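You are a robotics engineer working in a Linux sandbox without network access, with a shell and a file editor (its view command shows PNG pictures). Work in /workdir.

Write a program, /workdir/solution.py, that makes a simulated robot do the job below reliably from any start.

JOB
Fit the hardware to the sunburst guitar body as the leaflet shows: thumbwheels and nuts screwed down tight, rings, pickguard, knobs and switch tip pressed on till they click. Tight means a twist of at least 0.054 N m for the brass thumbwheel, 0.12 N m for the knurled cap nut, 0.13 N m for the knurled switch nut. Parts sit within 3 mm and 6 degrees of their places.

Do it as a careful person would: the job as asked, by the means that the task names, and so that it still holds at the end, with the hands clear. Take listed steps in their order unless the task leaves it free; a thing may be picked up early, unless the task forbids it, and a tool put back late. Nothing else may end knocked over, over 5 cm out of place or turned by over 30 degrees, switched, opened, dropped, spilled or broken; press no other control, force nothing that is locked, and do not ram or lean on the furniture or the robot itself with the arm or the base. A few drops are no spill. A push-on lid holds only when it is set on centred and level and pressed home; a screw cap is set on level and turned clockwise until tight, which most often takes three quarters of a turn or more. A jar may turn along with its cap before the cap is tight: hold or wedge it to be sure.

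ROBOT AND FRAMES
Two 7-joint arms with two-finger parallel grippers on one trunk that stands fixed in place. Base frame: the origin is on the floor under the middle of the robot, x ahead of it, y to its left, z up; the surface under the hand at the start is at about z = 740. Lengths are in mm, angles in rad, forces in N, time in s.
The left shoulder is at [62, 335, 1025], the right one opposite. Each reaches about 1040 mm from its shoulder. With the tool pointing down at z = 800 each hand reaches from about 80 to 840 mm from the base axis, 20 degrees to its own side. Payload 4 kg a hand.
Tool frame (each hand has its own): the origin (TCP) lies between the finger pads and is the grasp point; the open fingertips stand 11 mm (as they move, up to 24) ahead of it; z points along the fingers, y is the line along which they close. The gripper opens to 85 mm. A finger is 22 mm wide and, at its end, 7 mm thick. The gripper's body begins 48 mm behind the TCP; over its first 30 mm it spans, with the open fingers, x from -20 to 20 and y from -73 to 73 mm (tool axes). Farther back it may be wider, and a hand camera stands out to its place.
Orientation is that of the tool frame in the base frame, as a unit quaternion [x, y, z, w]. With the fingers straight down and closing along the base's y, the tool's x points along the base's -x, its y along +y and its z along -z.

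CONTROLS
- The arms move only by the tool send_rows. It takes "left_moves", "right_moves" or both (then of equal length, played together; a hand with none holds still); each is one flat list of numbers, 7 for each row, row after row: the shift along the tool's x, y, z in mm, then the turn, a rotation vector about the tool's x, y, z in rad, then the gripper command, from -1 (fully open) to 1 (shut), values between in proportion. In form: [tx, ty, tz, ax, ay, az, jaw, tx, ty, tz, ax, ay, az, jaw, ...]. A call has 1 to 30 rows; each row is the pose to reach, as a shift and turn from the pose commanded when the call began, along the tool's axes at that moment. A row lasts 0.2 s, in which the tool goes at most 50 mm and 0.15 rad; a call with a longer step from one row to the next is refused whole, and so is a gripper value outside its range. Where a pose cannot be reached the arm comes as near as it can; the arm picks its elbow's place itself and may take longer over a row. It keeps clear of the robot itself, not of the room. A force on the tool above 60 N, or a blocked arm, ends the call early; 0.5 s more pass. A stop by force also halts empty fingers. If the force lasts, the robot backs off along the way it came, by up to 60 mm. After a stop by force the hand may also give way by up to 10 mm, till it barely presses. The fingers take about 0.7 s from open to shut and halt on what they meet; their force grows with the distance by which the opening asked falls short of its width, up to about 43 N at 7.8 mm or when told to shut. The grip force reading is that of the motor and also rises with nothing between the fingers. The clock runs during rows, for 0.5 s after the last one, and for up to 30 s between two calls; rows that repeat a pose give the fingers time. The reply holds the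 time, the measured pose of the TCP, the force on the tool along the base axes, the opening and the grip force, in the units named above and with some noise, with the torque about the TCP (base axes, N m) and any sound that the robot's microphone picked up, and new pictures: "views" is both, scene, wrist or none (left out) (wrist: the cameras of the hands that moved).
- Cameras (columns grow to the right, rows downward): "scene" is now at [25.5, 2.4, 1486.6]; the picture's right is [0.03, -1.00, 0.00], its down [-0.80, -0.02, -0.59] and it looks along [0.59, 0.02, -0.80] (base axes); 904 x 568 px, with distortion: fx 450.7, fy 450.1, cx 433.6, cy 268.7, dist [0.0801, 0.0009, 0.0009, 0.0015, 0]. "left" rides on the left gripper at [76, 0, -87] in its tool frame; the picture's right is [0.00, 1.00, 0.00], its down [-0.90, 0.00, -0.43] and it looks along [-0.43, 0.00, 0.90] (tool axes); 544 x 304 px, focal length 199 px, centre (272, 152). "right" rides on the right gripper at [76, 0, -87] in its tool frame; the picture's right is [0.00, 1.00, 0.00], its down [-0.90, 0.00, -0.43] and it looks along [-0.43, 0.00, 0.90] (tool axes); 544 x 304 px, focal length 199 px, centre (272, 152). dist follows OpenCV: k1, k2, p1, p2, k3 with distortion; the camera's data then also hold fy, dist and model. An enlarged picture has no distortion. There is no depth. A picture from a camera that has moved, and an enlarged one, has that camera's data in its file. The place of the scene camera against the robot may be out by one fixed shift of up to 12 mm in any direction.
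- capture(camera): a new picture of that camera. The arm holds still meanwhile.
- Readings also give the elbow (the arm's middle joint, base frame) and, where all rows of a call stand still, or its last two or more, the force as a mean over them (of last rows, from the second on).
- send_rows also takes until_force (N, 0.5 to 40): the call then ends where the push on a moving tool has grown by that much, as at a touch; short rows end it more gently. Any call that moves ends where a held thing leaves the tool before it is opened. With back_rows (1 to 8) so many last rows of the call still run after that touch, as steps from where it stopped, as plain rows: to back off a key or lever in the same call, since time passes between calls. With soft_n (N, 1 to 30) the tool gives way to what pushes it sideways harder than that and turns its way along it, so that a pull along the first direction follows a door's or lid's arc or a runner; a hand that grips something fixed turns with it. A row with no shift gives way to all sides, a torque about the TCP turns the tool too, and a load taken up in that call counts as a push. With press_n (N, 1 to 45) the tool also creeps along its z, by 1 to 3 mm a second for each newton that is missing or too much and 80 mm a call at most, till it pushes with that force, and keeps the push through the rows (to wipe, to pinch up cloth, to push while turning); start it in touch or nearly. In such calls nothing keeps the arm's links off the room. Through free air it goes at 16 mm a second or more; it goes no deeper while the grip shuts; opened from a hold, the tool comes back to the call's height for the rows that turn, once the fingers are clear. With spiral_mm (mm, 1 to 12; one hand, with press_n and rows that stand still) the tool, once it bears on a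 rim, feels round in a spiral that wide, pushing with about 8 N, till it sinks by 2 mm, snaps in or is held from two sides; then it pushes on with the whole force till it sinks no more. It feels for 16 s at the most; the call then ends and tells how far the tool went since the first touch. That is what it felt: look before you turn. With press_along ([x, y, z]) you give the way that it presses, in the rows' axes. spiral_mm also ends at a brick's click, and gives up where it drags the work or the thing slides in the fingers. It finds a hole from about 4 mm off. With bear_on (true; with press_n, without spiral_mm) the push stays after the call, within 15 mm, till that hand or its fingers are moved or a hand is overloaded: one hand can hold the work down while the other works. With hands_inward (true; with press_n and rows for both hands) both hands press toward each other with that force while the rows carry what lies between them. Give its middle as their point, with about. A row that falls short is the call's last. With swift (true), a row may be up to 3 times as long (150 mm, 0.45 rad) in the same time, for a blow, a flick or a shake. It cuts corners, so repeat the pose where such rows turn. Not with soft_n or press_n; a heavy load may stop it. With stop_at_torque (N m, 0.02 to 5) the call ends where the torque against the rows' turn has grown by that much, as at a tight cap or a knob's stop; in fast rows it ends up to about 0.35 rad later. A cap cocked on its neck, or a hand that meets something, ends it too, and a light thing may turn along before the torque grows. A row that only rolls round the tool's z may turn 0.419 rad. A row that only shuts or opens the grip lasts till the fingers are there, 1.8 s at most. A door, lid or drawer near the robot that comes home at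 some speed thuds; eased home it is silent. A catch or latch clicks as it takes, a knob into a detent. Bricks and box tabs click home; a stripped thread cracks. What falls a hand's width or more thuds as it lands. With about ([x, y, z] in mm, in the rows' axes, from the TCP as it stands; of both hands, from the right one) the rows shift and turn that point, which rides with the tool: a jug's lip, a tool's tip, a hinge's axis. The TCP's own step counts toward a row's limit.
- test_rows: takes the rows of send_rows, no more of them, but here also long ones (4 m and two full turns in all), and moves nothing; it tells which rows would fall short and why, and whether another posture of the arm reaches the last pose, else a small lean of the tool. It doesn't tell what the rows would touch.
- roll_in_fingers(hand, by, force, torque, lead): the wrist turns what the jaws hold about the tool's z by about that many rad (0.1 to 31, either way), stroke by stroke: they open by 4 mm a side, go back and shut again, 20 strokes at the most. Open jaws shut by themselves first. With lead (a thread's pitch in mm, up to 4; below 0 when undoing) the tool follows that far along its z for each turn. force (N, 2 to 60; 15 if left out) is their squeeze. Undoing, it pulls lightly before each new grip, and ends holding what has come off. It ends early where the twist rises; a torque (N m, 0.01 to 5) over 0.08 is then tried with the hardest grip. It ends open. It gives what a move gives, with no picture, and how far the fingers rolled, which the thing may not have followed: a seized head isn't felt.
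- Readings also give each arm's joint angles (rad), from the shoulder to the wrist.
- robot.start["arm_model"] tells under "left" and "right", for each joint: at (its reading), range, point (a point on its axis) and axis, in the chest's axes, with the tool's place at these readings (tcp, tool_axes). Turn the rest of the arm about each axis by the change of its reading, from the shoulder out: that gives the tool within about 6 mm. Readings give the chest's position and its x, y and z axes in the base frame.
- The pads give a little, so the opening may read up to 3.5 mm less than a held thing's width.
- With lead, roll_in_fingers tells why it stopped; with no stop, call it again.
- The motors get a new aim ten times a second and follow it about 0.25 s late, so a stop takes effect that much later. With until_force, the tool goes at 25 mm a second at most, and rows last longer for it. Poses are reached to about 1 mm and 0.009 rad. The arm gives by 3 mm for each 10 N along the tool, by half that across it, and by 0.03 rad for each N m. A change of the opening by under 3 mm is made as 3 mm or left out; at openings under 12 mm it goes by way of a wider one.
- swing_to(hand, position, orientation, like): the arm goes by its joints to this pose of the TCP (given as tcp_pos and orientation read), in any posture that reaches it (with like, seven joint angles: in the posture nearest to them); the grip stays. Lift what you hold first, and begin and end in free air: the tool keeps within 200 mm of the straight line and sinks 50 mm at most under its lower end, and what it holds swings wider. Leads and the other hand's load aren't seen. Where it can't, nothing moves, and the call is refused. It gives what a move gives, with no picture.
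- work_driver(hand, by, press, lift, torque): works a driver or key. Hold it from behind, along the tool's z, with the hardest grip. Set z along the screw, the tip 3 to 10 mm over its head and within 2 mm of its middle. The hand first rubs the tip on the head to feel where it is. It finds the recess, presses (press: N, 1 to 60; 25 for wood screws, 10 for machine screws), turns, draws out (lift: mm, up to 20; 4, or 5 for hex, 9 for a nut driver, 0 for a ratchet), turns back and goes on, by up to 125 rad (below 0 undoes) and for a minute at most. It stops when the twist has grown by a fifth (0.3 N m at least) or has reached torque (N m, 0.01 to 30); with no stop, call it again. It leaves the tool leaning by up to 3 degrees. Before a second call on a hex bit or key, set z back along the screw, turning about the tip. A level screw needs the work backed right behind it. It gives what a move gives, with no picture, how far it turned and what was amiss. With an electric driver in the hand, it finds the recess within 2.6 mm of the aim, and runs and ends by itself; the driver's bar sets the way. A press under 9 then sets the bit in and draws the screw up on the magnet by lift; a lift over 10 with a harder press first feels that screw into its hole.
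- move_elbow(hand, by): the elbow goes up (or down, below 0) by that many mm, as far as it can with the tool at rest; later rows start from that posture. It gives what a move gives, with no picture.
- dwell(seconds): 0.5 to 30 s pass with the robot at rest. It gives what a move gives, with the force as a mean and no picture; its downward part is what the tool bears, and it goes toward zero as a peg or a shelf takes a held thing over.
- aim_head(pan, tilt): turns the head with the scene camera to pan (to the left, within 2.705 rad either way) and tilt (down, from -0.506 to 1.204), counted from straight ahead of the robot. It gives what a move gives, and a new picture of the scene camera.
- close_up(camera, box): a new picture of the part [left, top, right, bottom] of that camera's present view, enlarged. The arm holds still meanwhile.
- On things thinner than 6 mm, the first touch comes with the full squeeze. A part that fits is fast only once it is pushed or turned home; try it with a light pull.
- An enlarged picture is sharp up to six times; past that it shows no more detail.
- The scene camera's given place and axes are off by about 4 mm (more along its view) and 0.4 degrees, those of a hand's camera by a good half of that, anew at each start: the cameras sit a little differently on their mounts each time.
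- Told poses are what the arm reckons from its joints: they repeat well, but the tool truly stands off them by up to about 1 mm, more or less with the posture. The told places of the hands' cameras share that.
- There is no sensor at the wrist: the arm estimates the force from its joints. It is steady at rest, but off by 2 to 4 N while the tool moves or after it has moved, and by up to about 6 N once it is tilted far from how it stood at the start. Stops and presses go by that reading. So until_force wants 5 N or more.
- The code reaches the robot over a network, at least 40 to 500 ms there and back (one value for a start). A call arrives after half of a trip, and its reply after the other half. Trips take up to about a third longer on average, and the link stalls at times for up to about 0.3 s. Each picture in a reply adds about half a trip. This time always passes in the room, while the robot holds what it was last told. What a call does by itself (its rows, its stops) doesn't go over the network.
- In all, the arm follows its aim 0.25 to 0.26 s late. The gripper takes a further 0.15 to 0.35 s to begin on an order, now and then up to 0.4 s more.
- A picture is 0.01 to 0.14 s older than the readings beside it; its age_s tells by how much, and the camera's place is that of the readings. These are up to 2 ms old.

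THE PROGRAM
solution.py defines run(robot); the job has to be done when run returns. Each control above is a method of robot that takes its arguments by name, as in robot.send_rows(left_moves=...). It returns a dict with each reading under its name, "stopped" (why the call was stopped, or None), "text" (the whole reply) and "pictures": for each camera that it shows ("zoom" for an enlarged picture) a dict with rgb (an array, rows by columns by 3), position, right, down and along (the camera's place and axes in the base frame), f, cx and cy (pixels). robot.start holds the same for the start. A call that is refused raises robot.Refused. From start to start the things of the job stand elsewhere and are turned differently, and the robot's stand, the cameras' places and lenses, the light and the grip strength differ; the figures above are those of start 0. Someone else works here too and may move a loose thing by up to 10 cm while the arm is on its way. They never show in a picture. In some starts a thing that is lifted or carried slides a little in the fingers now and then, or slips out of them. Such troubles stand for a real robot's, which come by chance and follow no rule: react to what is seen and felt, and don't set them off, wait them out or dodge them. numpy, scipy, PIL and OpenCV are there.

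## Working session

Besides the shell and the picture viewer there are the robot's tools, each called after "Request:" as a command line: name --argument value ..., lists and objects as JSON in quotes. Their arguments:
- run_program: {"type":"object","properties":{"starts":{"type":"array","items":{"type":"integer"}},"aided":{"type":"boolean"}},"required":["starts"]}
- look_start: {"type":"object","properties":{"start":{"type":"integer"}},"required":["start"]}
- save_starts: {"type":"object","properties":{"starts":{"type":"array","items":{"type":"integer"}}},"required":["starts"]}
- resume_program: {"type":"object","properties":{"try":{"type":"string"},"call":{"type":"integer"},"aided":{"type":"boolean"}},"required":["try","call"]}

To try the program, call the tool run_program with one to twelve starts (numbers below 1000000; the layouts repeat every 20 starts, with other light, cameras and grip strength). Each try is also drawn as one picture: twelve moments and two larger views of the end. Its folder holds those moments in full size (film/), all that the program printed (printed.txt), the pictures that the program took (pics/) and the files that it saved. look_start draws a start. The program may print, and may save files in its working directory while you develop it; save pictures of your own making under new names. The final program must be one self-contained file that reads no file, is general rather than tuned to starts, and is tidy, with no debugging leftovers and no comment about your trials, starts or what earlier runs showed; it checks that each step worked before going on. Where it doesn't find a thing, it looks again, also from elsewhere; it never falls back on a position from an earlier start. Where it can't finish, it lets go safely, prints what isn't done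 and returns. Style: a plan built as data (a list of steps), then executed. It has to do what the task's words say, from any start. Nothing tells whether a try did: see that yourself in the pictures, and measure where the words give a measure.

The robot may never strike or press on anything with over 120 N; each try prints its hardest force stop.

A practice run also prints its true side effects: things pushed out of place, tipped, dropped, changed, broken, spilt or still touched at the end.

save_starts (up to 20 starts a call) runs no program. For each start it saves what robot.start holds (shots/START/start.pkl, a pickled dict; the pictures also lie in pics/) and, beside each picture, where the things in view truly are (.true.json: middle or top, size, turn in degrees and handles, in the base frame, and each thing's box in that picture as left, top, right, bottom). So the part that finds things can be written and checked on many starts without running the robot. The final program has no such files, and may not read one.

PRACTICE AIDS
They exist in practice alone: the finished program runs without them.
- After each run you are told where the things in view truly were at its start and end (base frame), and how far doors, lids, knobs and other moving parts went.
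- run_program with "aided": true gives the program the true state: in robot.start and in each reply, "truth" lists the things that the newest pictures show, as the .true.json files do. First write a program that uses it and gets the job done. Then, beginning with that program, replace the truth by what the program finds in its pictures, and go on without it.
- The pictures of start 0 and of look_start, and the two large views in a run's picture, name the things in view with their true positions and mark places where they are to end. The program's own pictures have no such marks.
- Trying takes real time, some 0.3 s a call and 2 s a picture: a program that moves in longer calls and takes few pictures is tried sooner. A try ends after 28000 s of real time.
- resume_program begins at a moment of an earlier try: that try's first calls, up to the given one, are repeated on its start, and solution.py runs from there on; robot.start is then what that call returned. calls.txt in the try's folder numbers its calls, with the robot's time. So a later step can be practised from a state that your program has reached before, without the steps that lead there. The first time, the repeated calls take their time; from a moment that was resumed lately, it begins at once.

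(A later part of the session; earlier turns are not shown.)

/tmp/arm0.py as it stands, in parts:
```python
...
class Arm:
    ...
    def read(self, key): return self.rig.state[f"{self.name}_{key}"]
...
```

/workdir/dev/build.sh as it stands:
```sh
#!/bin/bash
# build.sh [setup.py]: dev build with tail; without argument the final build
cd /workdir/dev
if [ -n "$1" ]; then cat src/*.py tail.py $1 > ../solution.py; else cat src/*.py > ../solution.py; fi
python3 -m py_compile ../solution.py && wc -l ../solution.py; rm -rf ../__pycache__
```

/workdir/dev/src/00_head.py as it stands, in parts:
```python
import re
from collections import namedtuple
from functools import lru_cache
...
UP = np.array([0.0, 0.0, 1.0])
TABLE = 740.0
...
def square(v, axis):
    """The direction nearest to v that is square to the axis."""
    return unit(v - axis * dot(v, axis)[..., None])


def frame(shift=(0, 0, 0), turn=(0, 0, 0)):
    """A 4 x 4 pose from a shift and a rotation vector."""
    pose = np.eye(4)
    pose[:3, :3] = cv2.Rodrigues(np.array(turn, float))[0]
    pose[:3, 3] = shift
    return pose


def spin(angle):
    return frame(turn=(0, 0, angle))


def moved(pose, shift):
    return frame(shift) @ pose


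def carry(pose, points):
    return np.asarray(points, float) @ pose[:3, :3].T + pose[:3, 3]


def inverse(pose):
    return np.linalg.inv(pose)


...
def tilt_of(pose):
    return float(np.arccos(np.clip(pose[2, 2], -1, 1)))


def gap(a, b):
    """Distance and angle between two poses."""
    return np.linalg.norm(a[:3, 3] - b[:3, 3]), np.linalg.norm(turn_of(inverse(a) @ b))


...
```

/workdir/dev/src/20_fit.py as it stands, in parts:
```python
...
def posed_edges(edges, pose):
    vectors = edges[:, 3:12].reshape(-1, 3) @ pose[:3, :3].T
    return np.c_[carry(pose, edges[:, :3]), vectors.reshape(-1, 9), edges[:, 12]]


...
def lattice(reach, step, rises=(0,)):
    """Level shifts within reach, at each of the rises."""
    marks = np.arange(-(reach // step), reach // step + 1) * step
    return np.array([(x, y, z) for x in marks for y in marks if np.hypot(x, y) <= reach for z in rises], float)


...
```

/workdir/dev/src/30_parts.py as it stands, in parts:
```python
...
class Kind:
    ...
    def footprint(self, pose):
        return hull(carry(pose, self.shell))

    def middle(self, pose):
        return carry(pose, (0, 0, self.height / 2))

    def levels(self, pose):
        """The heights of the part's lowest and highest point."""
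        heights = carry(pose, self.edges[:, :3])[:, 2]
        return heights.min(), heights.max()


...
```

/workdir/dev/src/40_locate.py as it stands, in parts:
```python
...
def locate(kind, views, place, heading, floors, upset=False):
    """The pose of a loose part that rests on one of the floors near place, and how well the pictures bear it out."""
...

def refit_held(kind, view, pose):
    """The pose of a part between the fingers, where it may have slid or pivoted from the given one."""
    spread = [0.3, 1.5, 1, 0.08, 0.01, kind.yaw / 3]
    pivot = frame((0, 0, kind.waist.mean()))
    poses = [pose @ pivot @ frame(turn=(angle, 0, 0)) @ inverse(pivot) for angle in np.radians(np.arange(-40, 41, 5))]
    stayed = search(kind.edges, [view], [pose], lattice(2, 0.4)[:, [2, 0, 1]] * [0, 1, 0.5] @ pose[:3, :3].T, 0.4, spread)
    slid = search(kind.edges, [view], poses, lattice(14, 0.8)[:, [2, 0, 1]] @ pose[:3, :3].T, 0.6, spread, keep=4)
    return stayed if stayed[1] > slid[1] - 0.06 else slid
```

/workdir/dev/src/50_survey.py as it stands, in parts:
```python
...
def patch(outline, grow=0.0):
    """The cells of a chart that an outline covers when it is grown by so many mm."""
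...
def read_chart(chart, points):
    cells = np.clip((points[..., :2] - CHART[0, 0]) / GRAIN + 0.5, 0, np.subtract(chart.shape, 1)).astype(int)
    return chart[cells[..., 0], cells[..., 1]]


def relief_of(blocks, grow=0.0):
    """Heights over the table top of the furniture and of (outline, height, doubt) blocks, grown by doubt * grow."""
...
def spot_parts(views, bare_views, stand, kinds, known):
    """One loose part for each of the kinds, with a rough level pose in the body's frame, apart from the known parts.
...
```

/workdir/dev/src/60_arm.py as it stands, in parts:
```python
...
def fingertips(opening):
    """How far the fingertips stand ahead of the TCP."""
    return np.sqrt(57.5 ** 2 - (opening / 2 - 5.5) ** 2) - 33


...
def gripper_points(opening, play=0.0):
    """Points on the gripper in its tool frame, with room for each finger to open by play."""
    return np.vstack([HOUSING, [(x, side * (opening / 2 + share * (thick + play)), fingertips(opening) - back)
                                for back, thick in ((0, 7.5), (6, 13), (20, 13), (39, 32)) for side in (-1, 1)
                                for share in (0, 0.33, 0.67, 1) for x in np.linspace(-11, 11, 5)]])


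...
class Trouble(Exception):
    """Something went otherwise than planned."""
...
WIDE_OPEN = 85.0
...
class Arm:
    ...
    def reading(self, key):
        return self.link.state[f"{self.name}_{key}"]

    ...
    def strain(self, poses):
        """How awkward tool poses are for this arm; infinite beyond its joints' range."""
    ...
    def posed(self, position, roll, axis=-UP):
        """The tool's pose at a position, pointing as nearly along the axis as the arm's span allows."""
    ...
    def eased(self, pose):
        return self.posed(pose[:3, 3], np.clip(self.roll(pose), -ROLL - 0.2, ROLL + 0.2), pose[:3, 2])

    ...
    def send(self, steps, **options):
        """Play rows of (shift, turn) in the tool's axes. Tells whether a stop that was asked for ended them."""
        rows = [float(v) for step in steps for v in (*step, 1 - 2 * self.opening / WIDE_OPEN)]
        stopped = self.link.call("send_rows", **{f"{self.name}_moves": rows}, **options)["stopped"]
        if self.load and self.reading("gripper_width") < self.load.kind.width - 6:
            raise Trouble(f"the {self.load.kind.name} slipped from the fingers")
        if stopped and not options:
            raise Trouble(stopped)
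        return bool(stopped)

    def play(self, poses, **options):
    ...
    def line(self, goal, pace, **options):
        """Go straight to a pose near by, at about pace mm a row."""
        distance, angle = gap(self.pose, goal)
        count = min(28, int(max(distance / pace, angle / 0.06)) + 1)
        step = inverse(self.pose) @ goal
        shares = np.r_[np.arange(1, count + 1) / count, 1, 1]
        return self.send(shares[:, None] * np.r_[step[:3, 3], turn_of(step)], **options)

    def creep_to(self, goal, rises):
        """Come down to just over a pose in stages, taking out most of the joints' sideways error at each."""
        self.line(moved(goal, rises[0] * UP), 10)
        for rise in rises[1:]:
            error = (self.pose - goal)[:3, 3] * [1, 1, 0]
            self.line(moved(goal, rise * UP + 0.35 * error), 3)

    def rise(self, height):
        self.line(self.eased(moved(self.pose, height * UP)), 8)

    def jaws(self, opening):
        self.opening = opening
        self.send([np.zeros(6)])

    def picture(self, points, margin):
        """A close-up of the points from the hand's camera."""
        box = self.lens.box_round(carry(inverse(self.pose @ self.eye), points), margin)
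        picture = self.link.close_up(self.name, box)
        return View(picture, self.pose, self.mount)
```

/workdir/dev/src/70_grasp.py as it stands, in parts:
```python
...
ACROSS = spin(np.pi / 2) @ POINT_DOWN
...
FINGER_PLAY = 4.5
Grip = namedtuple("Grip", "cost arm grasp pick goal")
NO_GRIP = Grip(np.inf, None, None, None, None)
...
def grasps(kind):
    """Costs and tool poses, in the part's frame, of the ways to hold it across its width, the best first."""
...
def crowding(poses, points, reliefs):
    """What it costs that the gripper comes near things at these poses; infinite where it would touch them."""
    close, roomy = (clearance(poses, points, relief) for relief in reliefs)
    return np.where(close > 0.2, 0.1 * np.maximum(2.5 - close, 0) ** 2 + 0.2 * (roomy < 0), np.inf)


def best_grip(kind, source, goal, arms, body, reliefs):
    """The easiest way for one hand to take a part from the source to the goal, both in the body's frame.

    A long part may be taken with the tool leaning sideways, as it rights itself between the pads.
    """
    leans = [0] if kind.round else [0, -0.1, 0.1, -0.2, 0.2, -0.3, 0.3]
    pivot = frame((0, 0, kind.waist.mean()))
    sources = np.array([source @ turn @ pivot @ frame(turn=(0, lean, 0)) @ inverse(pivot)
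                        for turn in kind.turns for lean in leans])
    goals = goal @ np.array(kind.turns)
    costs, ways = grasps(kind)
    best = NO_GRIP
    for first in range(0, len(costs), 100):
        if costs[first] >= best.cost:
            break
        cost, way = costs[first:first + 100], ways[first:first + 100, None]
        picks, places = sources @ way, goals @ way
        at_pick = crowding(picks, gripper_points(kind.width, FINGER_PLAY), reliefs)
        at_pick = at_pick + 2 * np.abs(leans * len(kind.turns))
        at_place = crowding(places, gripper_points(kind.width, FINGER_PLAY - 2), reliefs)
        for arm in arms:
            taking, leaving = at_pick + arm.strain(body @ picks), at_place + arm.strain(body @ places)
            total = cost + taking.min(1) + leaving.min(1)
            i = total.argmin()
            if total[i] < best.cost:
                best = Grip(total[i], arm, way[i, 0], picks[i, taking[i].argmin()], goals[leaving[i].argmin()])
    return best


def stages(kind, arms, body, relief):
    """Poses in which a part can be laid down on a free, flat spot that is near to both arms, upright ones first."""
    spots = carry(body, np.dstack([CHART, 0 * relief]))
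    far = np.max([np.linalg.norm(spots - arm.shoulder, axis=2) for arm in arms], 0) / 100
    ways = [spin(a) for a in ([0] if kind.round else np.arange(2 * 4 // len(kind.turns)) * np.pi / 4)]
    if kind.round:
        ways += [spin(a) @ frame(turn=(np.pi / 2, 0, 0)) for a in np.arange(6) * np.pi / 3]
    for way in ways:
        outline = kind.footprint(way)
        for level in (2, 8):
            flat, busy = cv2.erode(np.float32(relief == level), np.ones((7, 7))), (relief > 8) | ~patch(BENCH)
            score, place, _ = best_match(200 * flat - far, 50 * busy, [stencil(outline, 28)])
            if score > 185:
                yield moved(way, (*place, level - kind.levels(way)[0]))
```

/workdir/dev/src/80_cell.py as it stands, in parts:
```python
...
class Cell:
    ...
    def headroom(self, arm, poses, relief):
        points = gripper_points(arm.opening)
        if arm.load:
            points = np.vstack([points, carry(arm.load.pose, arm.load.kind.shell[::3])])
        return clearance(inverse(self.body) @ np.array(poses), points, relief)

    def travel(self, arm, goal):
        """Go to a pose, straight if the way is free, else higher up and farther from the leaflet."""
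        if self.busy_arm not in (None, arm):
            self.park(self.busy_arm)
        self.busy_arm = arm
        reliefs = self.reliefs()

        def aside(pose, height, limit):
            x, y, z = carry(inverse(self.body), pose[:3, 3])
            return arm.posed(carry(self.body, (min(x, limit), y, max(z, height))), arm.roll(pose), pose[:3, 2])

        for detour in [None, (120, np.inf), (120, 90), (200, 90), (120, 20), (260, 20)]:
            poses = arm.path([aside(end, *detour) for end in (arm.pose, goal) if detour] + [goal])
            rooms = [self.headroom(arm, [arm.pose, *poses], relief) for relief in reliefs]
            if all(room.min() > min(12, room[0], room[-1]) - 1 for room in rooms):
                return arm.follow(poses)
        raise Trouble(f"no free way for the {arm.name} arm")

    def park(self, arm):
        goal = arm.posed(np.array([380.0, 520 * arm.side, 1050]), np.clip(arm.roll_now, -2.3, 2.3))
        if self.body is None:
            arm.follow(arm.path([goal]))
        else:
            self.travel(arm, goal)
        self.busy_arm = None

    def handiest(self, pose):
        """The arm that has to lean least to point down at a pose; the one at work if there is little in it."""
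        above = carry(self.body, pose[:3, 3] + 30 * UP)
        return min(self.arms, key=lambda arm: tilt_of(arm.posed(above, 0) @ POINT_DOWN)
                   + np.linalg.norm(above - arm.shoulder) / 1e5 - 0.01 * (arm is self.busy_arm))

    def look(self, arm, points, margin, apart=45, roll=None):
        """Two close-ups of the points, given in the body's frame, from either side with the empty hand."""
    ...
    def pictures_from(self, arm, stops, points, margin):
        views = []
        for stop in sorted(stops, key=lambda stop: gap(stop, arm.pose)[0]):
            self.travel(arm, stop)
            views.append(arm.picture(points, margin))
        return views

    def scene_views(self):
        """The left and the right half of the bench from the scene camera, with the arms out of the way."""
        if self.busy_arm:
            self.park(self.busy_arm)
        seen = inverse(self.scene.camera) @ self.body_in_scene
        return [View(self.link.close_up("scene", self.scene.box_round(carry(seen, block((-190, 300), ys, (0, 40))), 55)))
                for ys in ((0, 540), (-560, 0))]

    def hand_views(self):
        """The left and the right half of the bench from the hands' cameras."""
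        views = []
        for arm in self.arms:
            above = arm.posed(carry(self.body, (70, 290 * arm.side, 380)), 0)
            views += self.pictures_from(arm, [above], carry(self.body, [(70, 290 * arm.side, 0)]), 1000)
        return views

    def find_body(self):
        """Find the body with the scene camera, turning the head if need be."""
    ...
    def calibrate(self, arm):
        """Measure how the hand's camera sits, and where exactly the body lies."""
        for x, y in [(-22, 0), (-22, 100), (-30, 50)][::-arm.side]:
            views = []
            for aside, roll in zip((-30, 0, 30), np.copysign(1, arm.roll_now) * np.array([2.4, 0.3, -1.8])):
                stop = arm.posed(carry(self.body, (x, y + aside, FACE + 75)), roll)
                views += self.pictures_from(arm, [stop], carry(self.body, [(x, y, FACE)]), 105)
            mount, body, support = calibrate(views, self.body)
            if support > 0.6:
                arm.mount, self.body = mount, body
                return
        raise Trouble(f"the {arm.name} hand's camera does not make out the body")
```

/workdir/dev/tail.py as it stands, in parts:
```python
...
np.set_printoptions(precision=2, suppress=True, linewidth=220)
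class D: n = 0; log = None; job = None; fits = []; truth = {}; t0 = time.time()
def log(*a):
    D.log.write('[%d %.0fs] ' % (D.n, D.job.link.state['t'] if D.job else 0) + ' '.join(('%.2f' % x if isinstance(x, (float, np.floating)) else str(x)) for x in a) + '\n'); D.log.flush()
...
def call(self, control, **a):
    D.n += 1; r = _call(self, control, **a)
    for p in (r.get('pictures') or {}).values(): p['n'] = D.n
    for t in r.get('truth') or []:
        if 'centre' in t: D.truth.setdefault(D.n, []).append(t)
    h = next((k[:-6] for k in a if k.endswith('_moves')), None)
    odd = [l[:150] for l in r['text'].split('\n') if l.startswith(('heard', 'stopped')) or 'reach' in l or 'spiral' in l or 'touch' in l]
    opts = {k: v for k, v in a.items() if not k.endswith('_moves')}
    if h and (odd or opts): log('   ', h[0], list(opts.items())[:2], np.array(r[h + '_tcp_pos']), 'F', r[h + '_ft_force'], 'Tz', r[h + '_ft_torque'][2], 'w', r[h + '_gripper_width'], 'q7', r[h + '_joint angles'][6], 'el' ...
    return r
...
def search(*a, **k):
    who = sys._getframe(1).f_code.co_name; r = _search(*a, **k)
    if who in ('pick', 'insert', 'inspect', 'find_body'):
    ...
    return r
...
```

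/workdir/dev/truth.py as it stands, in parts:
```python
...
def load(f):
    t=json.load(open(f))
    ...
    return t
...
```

```bash
cd /workdir/dev/src; python3 - <<'E'
import re
def sub(f,a,b):
    s=open(f).read(); assert s.count(a)==1,(f,a,s.count(a)); open(f,'w').write(s.replace(a,b))
def between(f,a,b,new):
    s=open(f).read(); i=s.index(a); j=s.index(b,i) if b else len(s); open(f,'w').write(s[:i]+new+s[j:])
sub('00_head.py','from collections import namedtuple','from collections import Counter, namedtuple')
between('40_locate.py','def refit_held',None,'''def refit_held(kind, view, pose):
    """The pose of a part between the fingers, where it may have slid or pivoted from the given one.

    One picture tells depth poorly, so the part is taken to be at its old height unless that fits clearly worse.
    """
    pivot = frame((0, 0, kind.waist.mean()))
    pivoted = [pose @ pivot @ frame(turn=(a, 0, 0)) @ inverse(pivot) for a in np.radians(np.arange(-40, 41, 5))]
    stayed = search(kind.edges, [view], [pose], np.outer(np.arange(-2, 2.1, 0.25), pose[:3, 1]), 0.4,
                    [0.3, 1, 0.02, 0.002, 0.005, kind.yaw / 3])
    slid = search(kind.edges, [view], pivoted, lattice(14, 0.8)[:, [2, 0, 1]] @ pose[:3, :3].T, 0.6,
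                  [0.3, 1.5, 1, 0.08, 0.01, kind.yaw / 3], keep=4)
    return stayed if stayed[1] > slid[1] - 0.1 else slid
''')
between('70_grasp.py','def best_grip','def stages','''def best_grip(kind, source, goal, arms, body, reliefs, limit=np.inf):
    """The easiest way for one hand to take a part from the source to the goal, both in the body's frame.

    A long part may be taken with the tool leaning sideways, as it rights itself between the pads.
    """
    leans = [0] if kind.round else [0, -0.1, 0.1, -0.2, 0.2, -0.3, 0.3]
    pivot = frame((0, 0, kind.waist.mean()))
    sources = np.array([source @ turn @ pivot @ frame(turn=(0, lean, 0)) @ inverse(pivot)
                        for turn in kind.turns for lean in leans])
    goals = goal @ np.array(kind.turns)
    costs, ways = grasps(kind)
    picks, places = sources @ ways[:, None], goals @ ways[:, None]
    opened, parted = gripper_points(kind.width, FINGER_PLAY), gripper_points(kind.width, FINGER_PLAY - 2)
    best = NO_GRIP
    for arm in arms:
        taking, leaving = arm.strain(body @ picks) + 2 * np.abs(leans * len(kind.turns)), arm.strain(body @ places)
        bounds = costs + taking.min(1) + leaving.min(1)
        for i in np.argsort(bounds):
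            if bounds[i] >= min(best.cost, limit):
                break
            take, leave = taking[i] + crowding(picks[i], opened, reliefs), leaving[i] + crowding(places[i], parted, reliefs)
            if costs[i] + take.min() + leave.min() < min(best.cost, limit):
                best = Grip(costs[i] + take.min() + leave.min(), arm, ways[i], picks[i, take.argmin()], goals[leave.argmin()])
    return best


''')
sub('80_cell.py','''        for detour in [None,''','''        if self.headroom(arm, [goal], reliefs[0])[0] < 1:
            raise Trouble(f"no room for the {arm.name} hand")
        for detour in [None,''')
between('80_cell.py','        for x, y in [(-22, 0)','            mount, body, support','''        for x in (-20, -45, 5):
            spots = [(x - 15, 140, FACE), (x, 30, FACE), (x + 25, -70, FACE)][::arm.side]
            views = []
            for spot, roll in zip(carry(self.body, spots), np.copysign(1, arm.roll_now) * np.array([2.4, 0.3, -1.8])):
                views += self.pictures_from(arm, [arm.posed(spot + 75 * UP, roll)], spot[None], 105)
''')
sub('60_arm.py','''    def jaws(self, opening):''','''    def pulls_free(self):
        """Try with a light pull whether what the hand holds comes along."""
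        start = self.pose
        return not self.line(moved(start, 14 * UP), 2.5, until_force=12) or gap(self.pose, start)[0] > 8

    def jaws(self, opening):''')
sub('60_arm.py','''        """Play rows of (shift, turn) in the tool's axes. Tells whether a stop that was asked for ended them."""
        rows = [float(v) for step in steps for v in (*step, 1 - 2 * self.opening / WIDE_OPEN)]
''','''        """Play rows of (shift, turn) in the tool's axes. Tells whether a stop that was asked for ended them.

        A seventh number in a row sets the fingers' opening from there on.
        """
        rows = []
        for step in steps:
            self.opening = step[6] if len(step) > 6 else self.opening
            rows += [float(v) for v in (*step[:6], 1 - 2 * self.opening / WIDE_OPEN)]
''')
sub('60_arm.py','''        self.opening = opening
        self.send([np.zeros(6)])
''','''        self.send([(0, 0, 0, 0, 0, 0, opening)])
''')
E
cat > 90_job.py <<'E'


# ---------------------------------------------------------------- the work

Thread = namedtuple("Thread", "pitch grip")
THREADS = {WHEEL: Thread(0.8, -0.3), CAP: Thread(1.0, 3.5), NUT: Thread(1.0, 2.2)}  # grip: fingertips over its home
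SHALLOW_SEATS = (CAP, NUT)
STRADDLES = {RING: 42, WASHER: 20}  # openings for pressing a part down round what stands in its hole
STROKE = 4.4
SPARE_TURNS = 1.5
TIGHT_TORQUE = 0.22
ATTEMPTS = 14


class Step(namedtuple("Step", "kind spot heading let_go home finish")):
    """Set a part on a spot of the body. It is let go at one height over the face and ends at another."""

    def seat(self, height):
        return frame((*self.spot, FACE + height), (0, 0, self.heading))


class Job(Cell):
    def __init__(self, robot, plan):
        super().__init__(robot)
        self.todo = list(plan)
        self.taken_from = None

    def prepare(self):
        for arm in self.arms:
            self.park(arm)
        self.find_body()
        self.survey(self.bare_views)
        for arm in self.arms:
            self.calibrate(arm)

    def survey(self, views=None, wanted=None, ruled_out=(), by_hand=False):
        """Note where those parts of the remaining steps seem to lie that are not accounted for."""
        missing = Counter(step.kind for step in self.todo) - Counter(part.kind for part in self.loose)
        if not missing:
            return
        views = views or (self.hand_views() if by_hand else self.scene_views())
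        sight = (views, views, self.body) if by_hand else (views, self.bare_views, self.body_in_scene)
        if missing[wanted]:
            self.loose[:0] = spot_parts(*sight, [wanted], self.fitted + self.loose + ruled_out)
            missing[wanted] -= 1
        self.loose += spot_parts(*sight, sorted(missing.elements(), key=PLAINEST_FIRST.index), self.fitted + self.loose)

    def measure(self, part):
        """The exact pose of a part that seems to lie near a pose, and the pictures' support; None if it isn't there."""
        kind, arm = part.kind, self.handiest(part.pose)
        points = carry(part.pose, kind.shell)
        floors = {*FURNITURE[patch(kind.footprint(part.pose), 18)].clip(0, FACE), min(kind.levels(part.pose)[0], 70)}
        place, heading = kind.middle(self.body @ part.pose), np.arctan2(*(self.body @ part.pose)[:2, 1] * [-1, 1])

        def fit(sort, upset=False):
            return locate(sort, views, place, heading, TABLE + np.unique(np.round(list(floors))), upset)

        views = self.look(arm, points, 24)
        pose, support = fit(kind)
        if support < 0.5 or tilt_of(pose) > 0.7:
            views += self.look(arm, points, 24, apart=75, roll=arm.roll_now - np.copysign(1.6, arm.roll_now))
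            pose, support = fit(kind, upset=True)
        rivals = {other for other in PLAINEST_FIRST if other.colour == kind.colour and other.round == kind.round}
        if support < 0.36 or (support < 0.6 and any(fit(other)[1] > support + 0.05 for other in rivals - {kind})):
            return None
        return inverse(self.body) @ pose, support

    def find(self, kind):
        """Find and measure a loose part of this kind, looking again and from elsewhere if need be."""
        ruled_out = []
        for attempt in range(8):
            self.survey(wanted=kind, ruled_out=ruled_out, by_hand=attempt >= 5)
            part = next(part for part in self.loose if part.kind is kind)
            found = self.measure(part)
            self.loose = [other for other in self.loose if other is not part and (found or attempt == 0)]
            if found:
                pose, support = found
                covered = patch(kind.footprint(pose), 3)
                self.loose = [other for other in self.loose if not read_chart(covered, other.pose[:3, 3])]
                return Part(kind, pose), support
            ruled_out = [] if attempt == 4 else ruled_out + [part]
        raise Trouble(f"the {kind.name} was not found")

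    def plan_move(self, part, seat):
        """A grip that takes the part to its seat, or first to a spot from which that is clearly easier."""
        reliefs = self.reliefs()

        def grip_for(source, goal, limit=np.inf):
            return best_grip(part.kind, source, goal, self.arms, self.body, reliefs, limit)

        direct = best = grip_for(part.pose, seat)
        limit = direct.cost - 0.6
        for stage in stages(part.kind, self.arms, self.body, reliefs[0]) if limit > 0.4 else ():
            onward = grip_for(stage, seat, limit)
            relay = NO_GRIP if onward is NO_GRIP else grip_for(part.pose, stage, limit - onward.cost)
            if relay is not NO_GRIP:
                best, limit = relay, relay.cost + onward.cost - 0.3
        if best is NO_GRIP:
            raise Trouble(f"no way to take hold of the {part.kind.name}")
        return best, best is direct

    def pick(self, part, support, grip):
        kind, arm = part.kind, grip.arm
        pose, tool = self.body @ part.pose, self.body @ grip.pick
        self.travel(arm, arm.eased(moved(tool, 45 * square(UP, tool[:3, 1]))))
        view = arm.picture(carry(pose, kind.shell), 12)
        now, still = search(kind.edges, [view], [pose], lattice(4, 0.6), 0.6, [0.7, 0.7, 0.3, 0.005, 0.005, kind.yaw / 5])
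        if still < 0.6 * support:
            raise Trouble(f"the {kind.name} is no longer where it was")
        tool = moved(tool, (kind.middle(now) - kind.middle(pose)) * [1, 1, 0])
        arm.jaws(kind.width + 2 * FINGER_PLAY)
        arm.line(moved(tool, 28 * square(UP, tool[:3, 1])), 8)
        if arm.line(tool, 2.5, until_force=8) and gap(arm.pose, tool)[0] > 2.5:
            raise Trouble(f"the fingers met something over the {kind.name}")
        arm.jaws(0)
        if not -4 < arm.reading("gripper_width") - kind.width < 2:
            raise Trouble(f"the fingers did not close on the {kind.name}")
        if not arm.pulls_free():
            raise Trouble(f"the {kind.name} is stuck")
        arm.load, self.taken_from = Part(kind, inverse(grip.grasp)), grip.pick @ inverse(grip.grasp)
        arm.rise(35)

    def check_load(self, arm):
        """Measure how the part sits in the fingers."""
        kind, pose = arm.load.kind, arm.pose @ arm.load.pose
        view = arm.picture(carry(pose, kind.shell), 12)
        pose, support = refit_held(kind, view, arm.pose @ arm.load.pose)
        if support > 0.25:
            arm.load = Part(kind, inverse(arm.pose) @ pose)

    def let_go(self, arm):
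        kind, arm.load = arm.load.kind, None
        arm.jaws(kind.width + 5)
        arm.rise(45)

    def lay_down(self, arm, goal):
        kind = arm.load.kind
        self.travel(arm, arm.eased(moved(self.body @ goal @ inverse(arm.load.pose), 40 * UP)))
        self.check_load(arm)
        tool = self.body @ goal @ inverse(arm.load.pose)
        arm.line(moved(tool, 14 * UP), 8)
        arm.line(moved(tool, -0.5 * UP), 1.5, until_force=6)
        self.loose.insert(0, Part(kind, goal))
        self.let_go(arm)

    def fetch(self, step):
        """Take a part for the step in a grip that reaches its seat. Returns the arm and the part's turn on the seat."""
        for _ in range(4):
            part, support = self.find(step.kind)
            try:
                grip, direct = self.plan_move(part, step.seat(step.let_go))
                self.pick(part, support, grip)
            except Trouble:
                self.loose.append(part)
                raise
            if direct:
                return grip.arm, inverse(step.seat(step.let_go)) @ grip.goal
            self.lay_down(grip.arm, grip.goal)
        raise Trouble(f"the {step.kind.name} could not be brought to its seat")

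    def landmarks(self, step):
        """The edges that show round a step's seat, in the seat's frame."""
        edges = np.vstack([BODY_EDGES, *(posed_edges(kind.edges, pose) for kind, pose in self.fitted)])
        cover = relief_of([(kind.footprint(pose), kind.levels(pose)[1], 0) for kind, pose in self.fitted])
        seat = step.seat(step.let_go)
        near = read_chart(patch(step.kind.footprint(seat), 3), edges)
        return posed_edges(edges[near & (edges[:, 2] > read_chart(cover, edges) - 0.3)], inverse(seat))

    def insert(self, arm, step, turn):
        """Line the held part up with its seat by sight and lower it there. Tells whether it went on."""
        kind, marks = step.kind, self.landmarks(step)
        expected = self.body @ step.seat(step.let_go)
        tool = expected @ turn @ inverse(arm.load.pose)
        stops = [arm.eased(moved(tool @ frame((-15, side * (38 + kind.width / 2), -30)), 45 * UP)) for side in (-1, 1)]
        views = self.pictures_from(arm, stops, carry(expected, marks[:, :3]), 10)
        seat, support = search(marks, views, [expected], lattice(6, 0.4, (-1, 0, 1)), 0.4,
                               [1, 1, 0.5, 1e-4, 1e-4, kind.yaw / 8])
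        if support < 0.3:
            raise Trouble(f"the seat of the {kind.name} is not to be seen")
        self.body = moved(self.body, (seat - expected)[:3, 3] * [1, 1, 0])
        self.check_load(arm)
        tool, entry = seat @ turn @ inverse(arm.load.pose), marks[:, 2].max()
        shallow = kind in SHALLOW_SEATS
        self.travel(arm, arm.eased(moved(tool, (entry + 22) * UP)))
        arm.creep_to(tool, entry + np.array([12, 7, 3]))
        arm.line(moved(tool, 0.35 * (arm.pose - tool)[:3, 3] * [1, 1, 0] - 4 * shallow * UP), 1.2, until_force=7)
        if shallow or (arm.pose - tool)[2, 3] > 2.7:
            arm.send(np.zeros((8, 6)), press_n=9, spiral_mm=4, press_along=(-arm.pose[2, :3]).tolist())
        if (arm.pose - tool)[2, 3] < 3.5 or not arm.pulls_free():
            return True
        arm.rise(30)
        return False

    def place(self, step):
        arm, turn = self.fetch(step)
        self.link.sounds.clear()
        if not any(self.insert(arm, step, turn) for _ in range(3)):
            raise Trouble(f"the {step.kind.name} does not go onto its seat")
        self.let_go(arm)

    def inspect(self, step):
        """The pose of the part on the step's seat, or None if it isn't there or is askew."""
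        kind, seat = step.kind, step.seat(step.home)
        edges = kind.edges[kind.edges[:, 2] >= -step.home]
        views = self.look(self.handiest(seat), carry(seat, edges[:, :3]), 12)
        shifts = lattice(4, 0.5, np.arange(-1, step.let_go - step.home + 3, 0.7))
        pose, support = search(edges, views, [self.body @ seat], shifts, 0.5, [1, 1, 1, 0.01, 0.01, kind.yaw / 3])
        pose = inverse(self.body) @ pose
        if support > 0.33 and np.linalg.norm((pose - seat)[:2, 3]) < 4.5 and gap(pose, seat)[1] < 0.1:
            return pose
        return None

    def screw(self, step, pose):
        """Turn the part down its whole thread, till the hardest grip slips on it. Tells whether it resists a twist."""
        kind, arm, thread = step.kind, self.busy_arm, THREADS[step.kind]
        spot = carry(self.body, (*pose[:2, 3], FACE + step.home + thread.grip))
        axis = arm.posed(spot + fingertips(kind.width) * UP, 0)[:3, 2]
        start, opening = arm.posed(spot - fingertips(kind.width) * axis, STROKE / 2, axis), kind.width + 8
        self.travel(arm, arm.eased(moved(start, 40 * UP)))
        arm.jaws(opening)
        arm.creep_to(start, (28, 20))
        if arm.line(start, 2.5, until_force=8) and gap(arm.pose, start)[0] > 2.5:
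            raise Trouble(f"the fingers met something over the {kind.name}")

        def strokes(angles, opening, push=0.0):
            return [(0, 0, push, 0, 0, angle, opening) for angle in angles]

        turns = (min(pose[2, 3] - FACE + 2, step.let_go) - step.home) / thread.pitch + SPARE_TURNS
        for stroke in range(int(np.ceil(turns * 2 * np.pi / STROKE))):
            if gap(arm.pose, start)[0] > 1:
                arm.line(start, 2)
            push = 1.0 * (stroke == 0)
            arm.send(strokes([0], 0) + strokes(np.linspace(0, STROKE, 14), 0, push)
                     + strokes(np.linspace(STROKE, 0, 12), opening, push) + strokes([0], opening))
        resists = False
        for _ in range(3):
            arm.jaws(0)
            held = arm.reading("gripper_width") > kind.width - 5
            resists = held and arm.send(strokes(np.linspace(0.07, 0.7, 10), 0), stop_at_torque=TIGHT_TORQUE)
            if resists or not held:
                break
        arm.jaws(opening)
        arm.rise(45)
        return resists

    def press(self, step, pose):
        """Push straight down on the part with the fingertips. Tells whether it has clicked."""
        kind, arm, opening = step.kind, self.busy_arm, STRADDLES.get(step.kind, 0)
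        tip = frame(pose[:3, 3] + (kind.height + fingertips(opening)) * UP, (0, 0, step.heading))
        tools = self.body @ tip @ np.array([spin(a) for a in np.arange(0, 6.2, 0.5 if kind.round else np.pi)]) @ ACROSS
        tool = min(tools, key=lambda tool: abs(arm.roll(tool) - np.clip(arm.roll_now, -1.4, 1.4)))
        self.travel(arm, arm.eased(moved(tool, 30 * UP)))
        arm.jaws(opening)
        tool = arm.eased(tool)
        for force in (30, 40):
            arm.creep_to(tool, (14, 8, 4))
            arm.line(moved(tool, -0.55 * force * UP), 0.8, until_force=force)
            clicked = step.finish is None or any(re.search("snap|click", sound) for sound in self.link.sounds)
            if clicked:
                break
        arm.rise(45)
        return clicked

    def recover(self):
        """After a mishap, get the working hand clear, and put back what it still holds."""
        arm = self.busy_arm
        if arm is None:
            return
        if arm.load and arm.reading("gripper_width") < arm.load.kind.width - 6:
            arm.load = None
        if not arm.load:
            arm.jaws(min(arm.reading("gripper_width") + 8, WIDE_OPEN))
        arm.rise(np.clip(TABLE + 125 - arm.pose[2, 3], 0, 60))
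        if arm.load:
            self.lay_down(arm, self.taken_from)

    def carry_out(self, step):
        """Do one step, making good what goes wrong on the way."""
        just_placed = finished = False
        for attempt in range(ATTEMPTS):
            try:
                pose = self.inspect(step) if attempt else None
                if pose is None:
                    if just_placed:
                        self.loose.insert(0, Part(step.kind, step.seat(step.let_go)))
                    just_placed = False
                    self.place(step)
                    just_placed, finished = True, step.finish is None
                elif finished and pose[2, 3] < FACE + step.home + 1.8:
                    self.fitted.append(Part(step.kind, step.seat(step.home)))
                    return
                else:
                    finished = (step.finish or Job.press)(self, step, pose)
            except Trouble as trouble:
                print(f"{step.kind.name}: {trouble}")
                self.recover()
        raise Trouble(f"the {step.kind.name} could not be fitted")


CROSSWISE = np.pi / 2

PLAN = [
    *(Step(WHEEL, spot, 0, 8.0, 3.0, Job.screw) for spot in POSTS),
    Step(TAIL, (0, 151), CROSSWISE, 3.0, 2.0, None),
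    Step(BRIDGE, (0, 101), CROSSWISE, 8.0, 7.0, None),
    *(Step(CAP, spot, 0, 20.1, 14.0, Job.screw) for spot in STUDS),
    *(Step(PICKUP, spot, CROSSWISE, -8.5, -11.0, None) for spot in CAVITIES),
    *(Step(RING, spot, CROSSWISE, 2.5, 0.0, Job.press) for spot in CAVITIES),
    Step(GUARD, (-74, -49), 0, 8.3, 6.0, Job.press),
    *(Step(kind, spot, 0, 4.0, 2.3, Job.press) for kind, spot in zip((BLACK, GOLD, GOLD), POTS)),
    Step(WASHER, SWITCH, 0, 3.5, 0.2, None),
    Step(NUT, SWITCH, 0, 8.7, 1.7, Job.screw),
    Step(TIP, SWITCH, 0, 21.0, 19.0, Job.press),
]


def run(robot):
    job = Job(robot, PLAN)
    try:
        job.prepare()
        while job.todo:
            job.carry_out(job.todo[0])
            job.todo.pop(0)
    except Trouble as trouble:
        print(f"Stopped: {trouble}. Not fitted: {', '.join(step.kind.name for step in job.todo)}.")
    try:
        job.recover()
        if job.busy_arm:
            job.park(job.busy_arm)
    except Trouble as trouble:
        print(f"The hands could not be parked: {trouble}.")
E
cd ..; sed -n 1,12p t_parts.py
```

```text
from load import *
import time
KN={'chrome pickup':PICKUP,'saddle bridge':BRIDGE,'tailpiece bar':TAIL,'switch washer':WASHER,'pickup ring':RING,'black pickguard':GUARD,'brass thumbwheel':WHEEL,'knurled cap nut':CAP,'gold volume knob':GOLD,'black tone knob':BLACK,'knurled switch nut':NUT}
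def mounts(s):
    f=f'/tmp/mounts{s}.pkl'
    if not os.path.exists(f):
        P,T=data(s); M={}
        for h in('right','left'):
            m,b,sup=calibrate([mk(P[f'cal_{h}_{k}']) for k in range(3)],frame(T['off']+[556,-6,740])); M[h]=m
            print(s,h,m[:3,3],turn_of(m)*1000,b[:3,3],round(turn_of(b)[2]*1000,1),round(sup,2))
        pickle.dump(M,open(f,'wb'))
    return pickle.load(open(f,'rb'))
```

```bash
cd /workdir/dev; python3 - <<'E'
s=open('tail.py').read()
s=s.replace("""    if h and (odd or opts): log(""","""    if h and D.watch and len(a[h + '_moves']) == 28 * 7 and not opts:
        q = getattr(self.robot, 'capture')(camera=h); D.n += 1; tcp = np.array(r[h + '_tcp_pos'])
        T = [t for t in q.get('truth') or [] if 'centre' in t and t['size'][1] < 22 and np.hypot(*(tcp - t['centre'])[:2]) < 8]
        log('    stroke', tcp, [(t['centre'], t['yaw']) for t in T][:1])
    odd = [l.replace('stopped in row', 'stop').replace('(right hand)', '').replace('(left hand)', '').replace('tool went since the first touch', '')[:60] for l in odd]
    if h and (odd or set(opts) - {'until_force'} or opts.get('until_force') == 7 or opts.get('until_force', 0) > 20): log(""")
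s=s.replace("class D: n = 0;","class D: watch = False; n = 0;")
s=s.replace("list(opts.items())[:2], np.array(r[h + '_tcp_pos']), 'F', r[h + '_ft_force'], 'Tz', r[h + '_ft_torque'][2], 'w', r[h + '_gripper_width'], 'q7', r[h + '_joint angles'][6], 'el', round(r[h + '_elbow'][2]), odd)",
 "'%s%s' % ((list(opts)[0][:5], list(opts.values())[0]) if opts else ('', '')), np.array(r[h + '_tcp_pos']), 'F', r[h + '_ft_force'], 'w', r[h + '_gripper_width'], 'el', round(r[h + '_elbow'][2]), odd or '')")
open('tail.py','w').write(s)
E
echo "def DEV_SETUP(robot): D.watch = True" > s_watch.py; ./build.sh s_watch.py
```

```text
1438 ../solution.py
```

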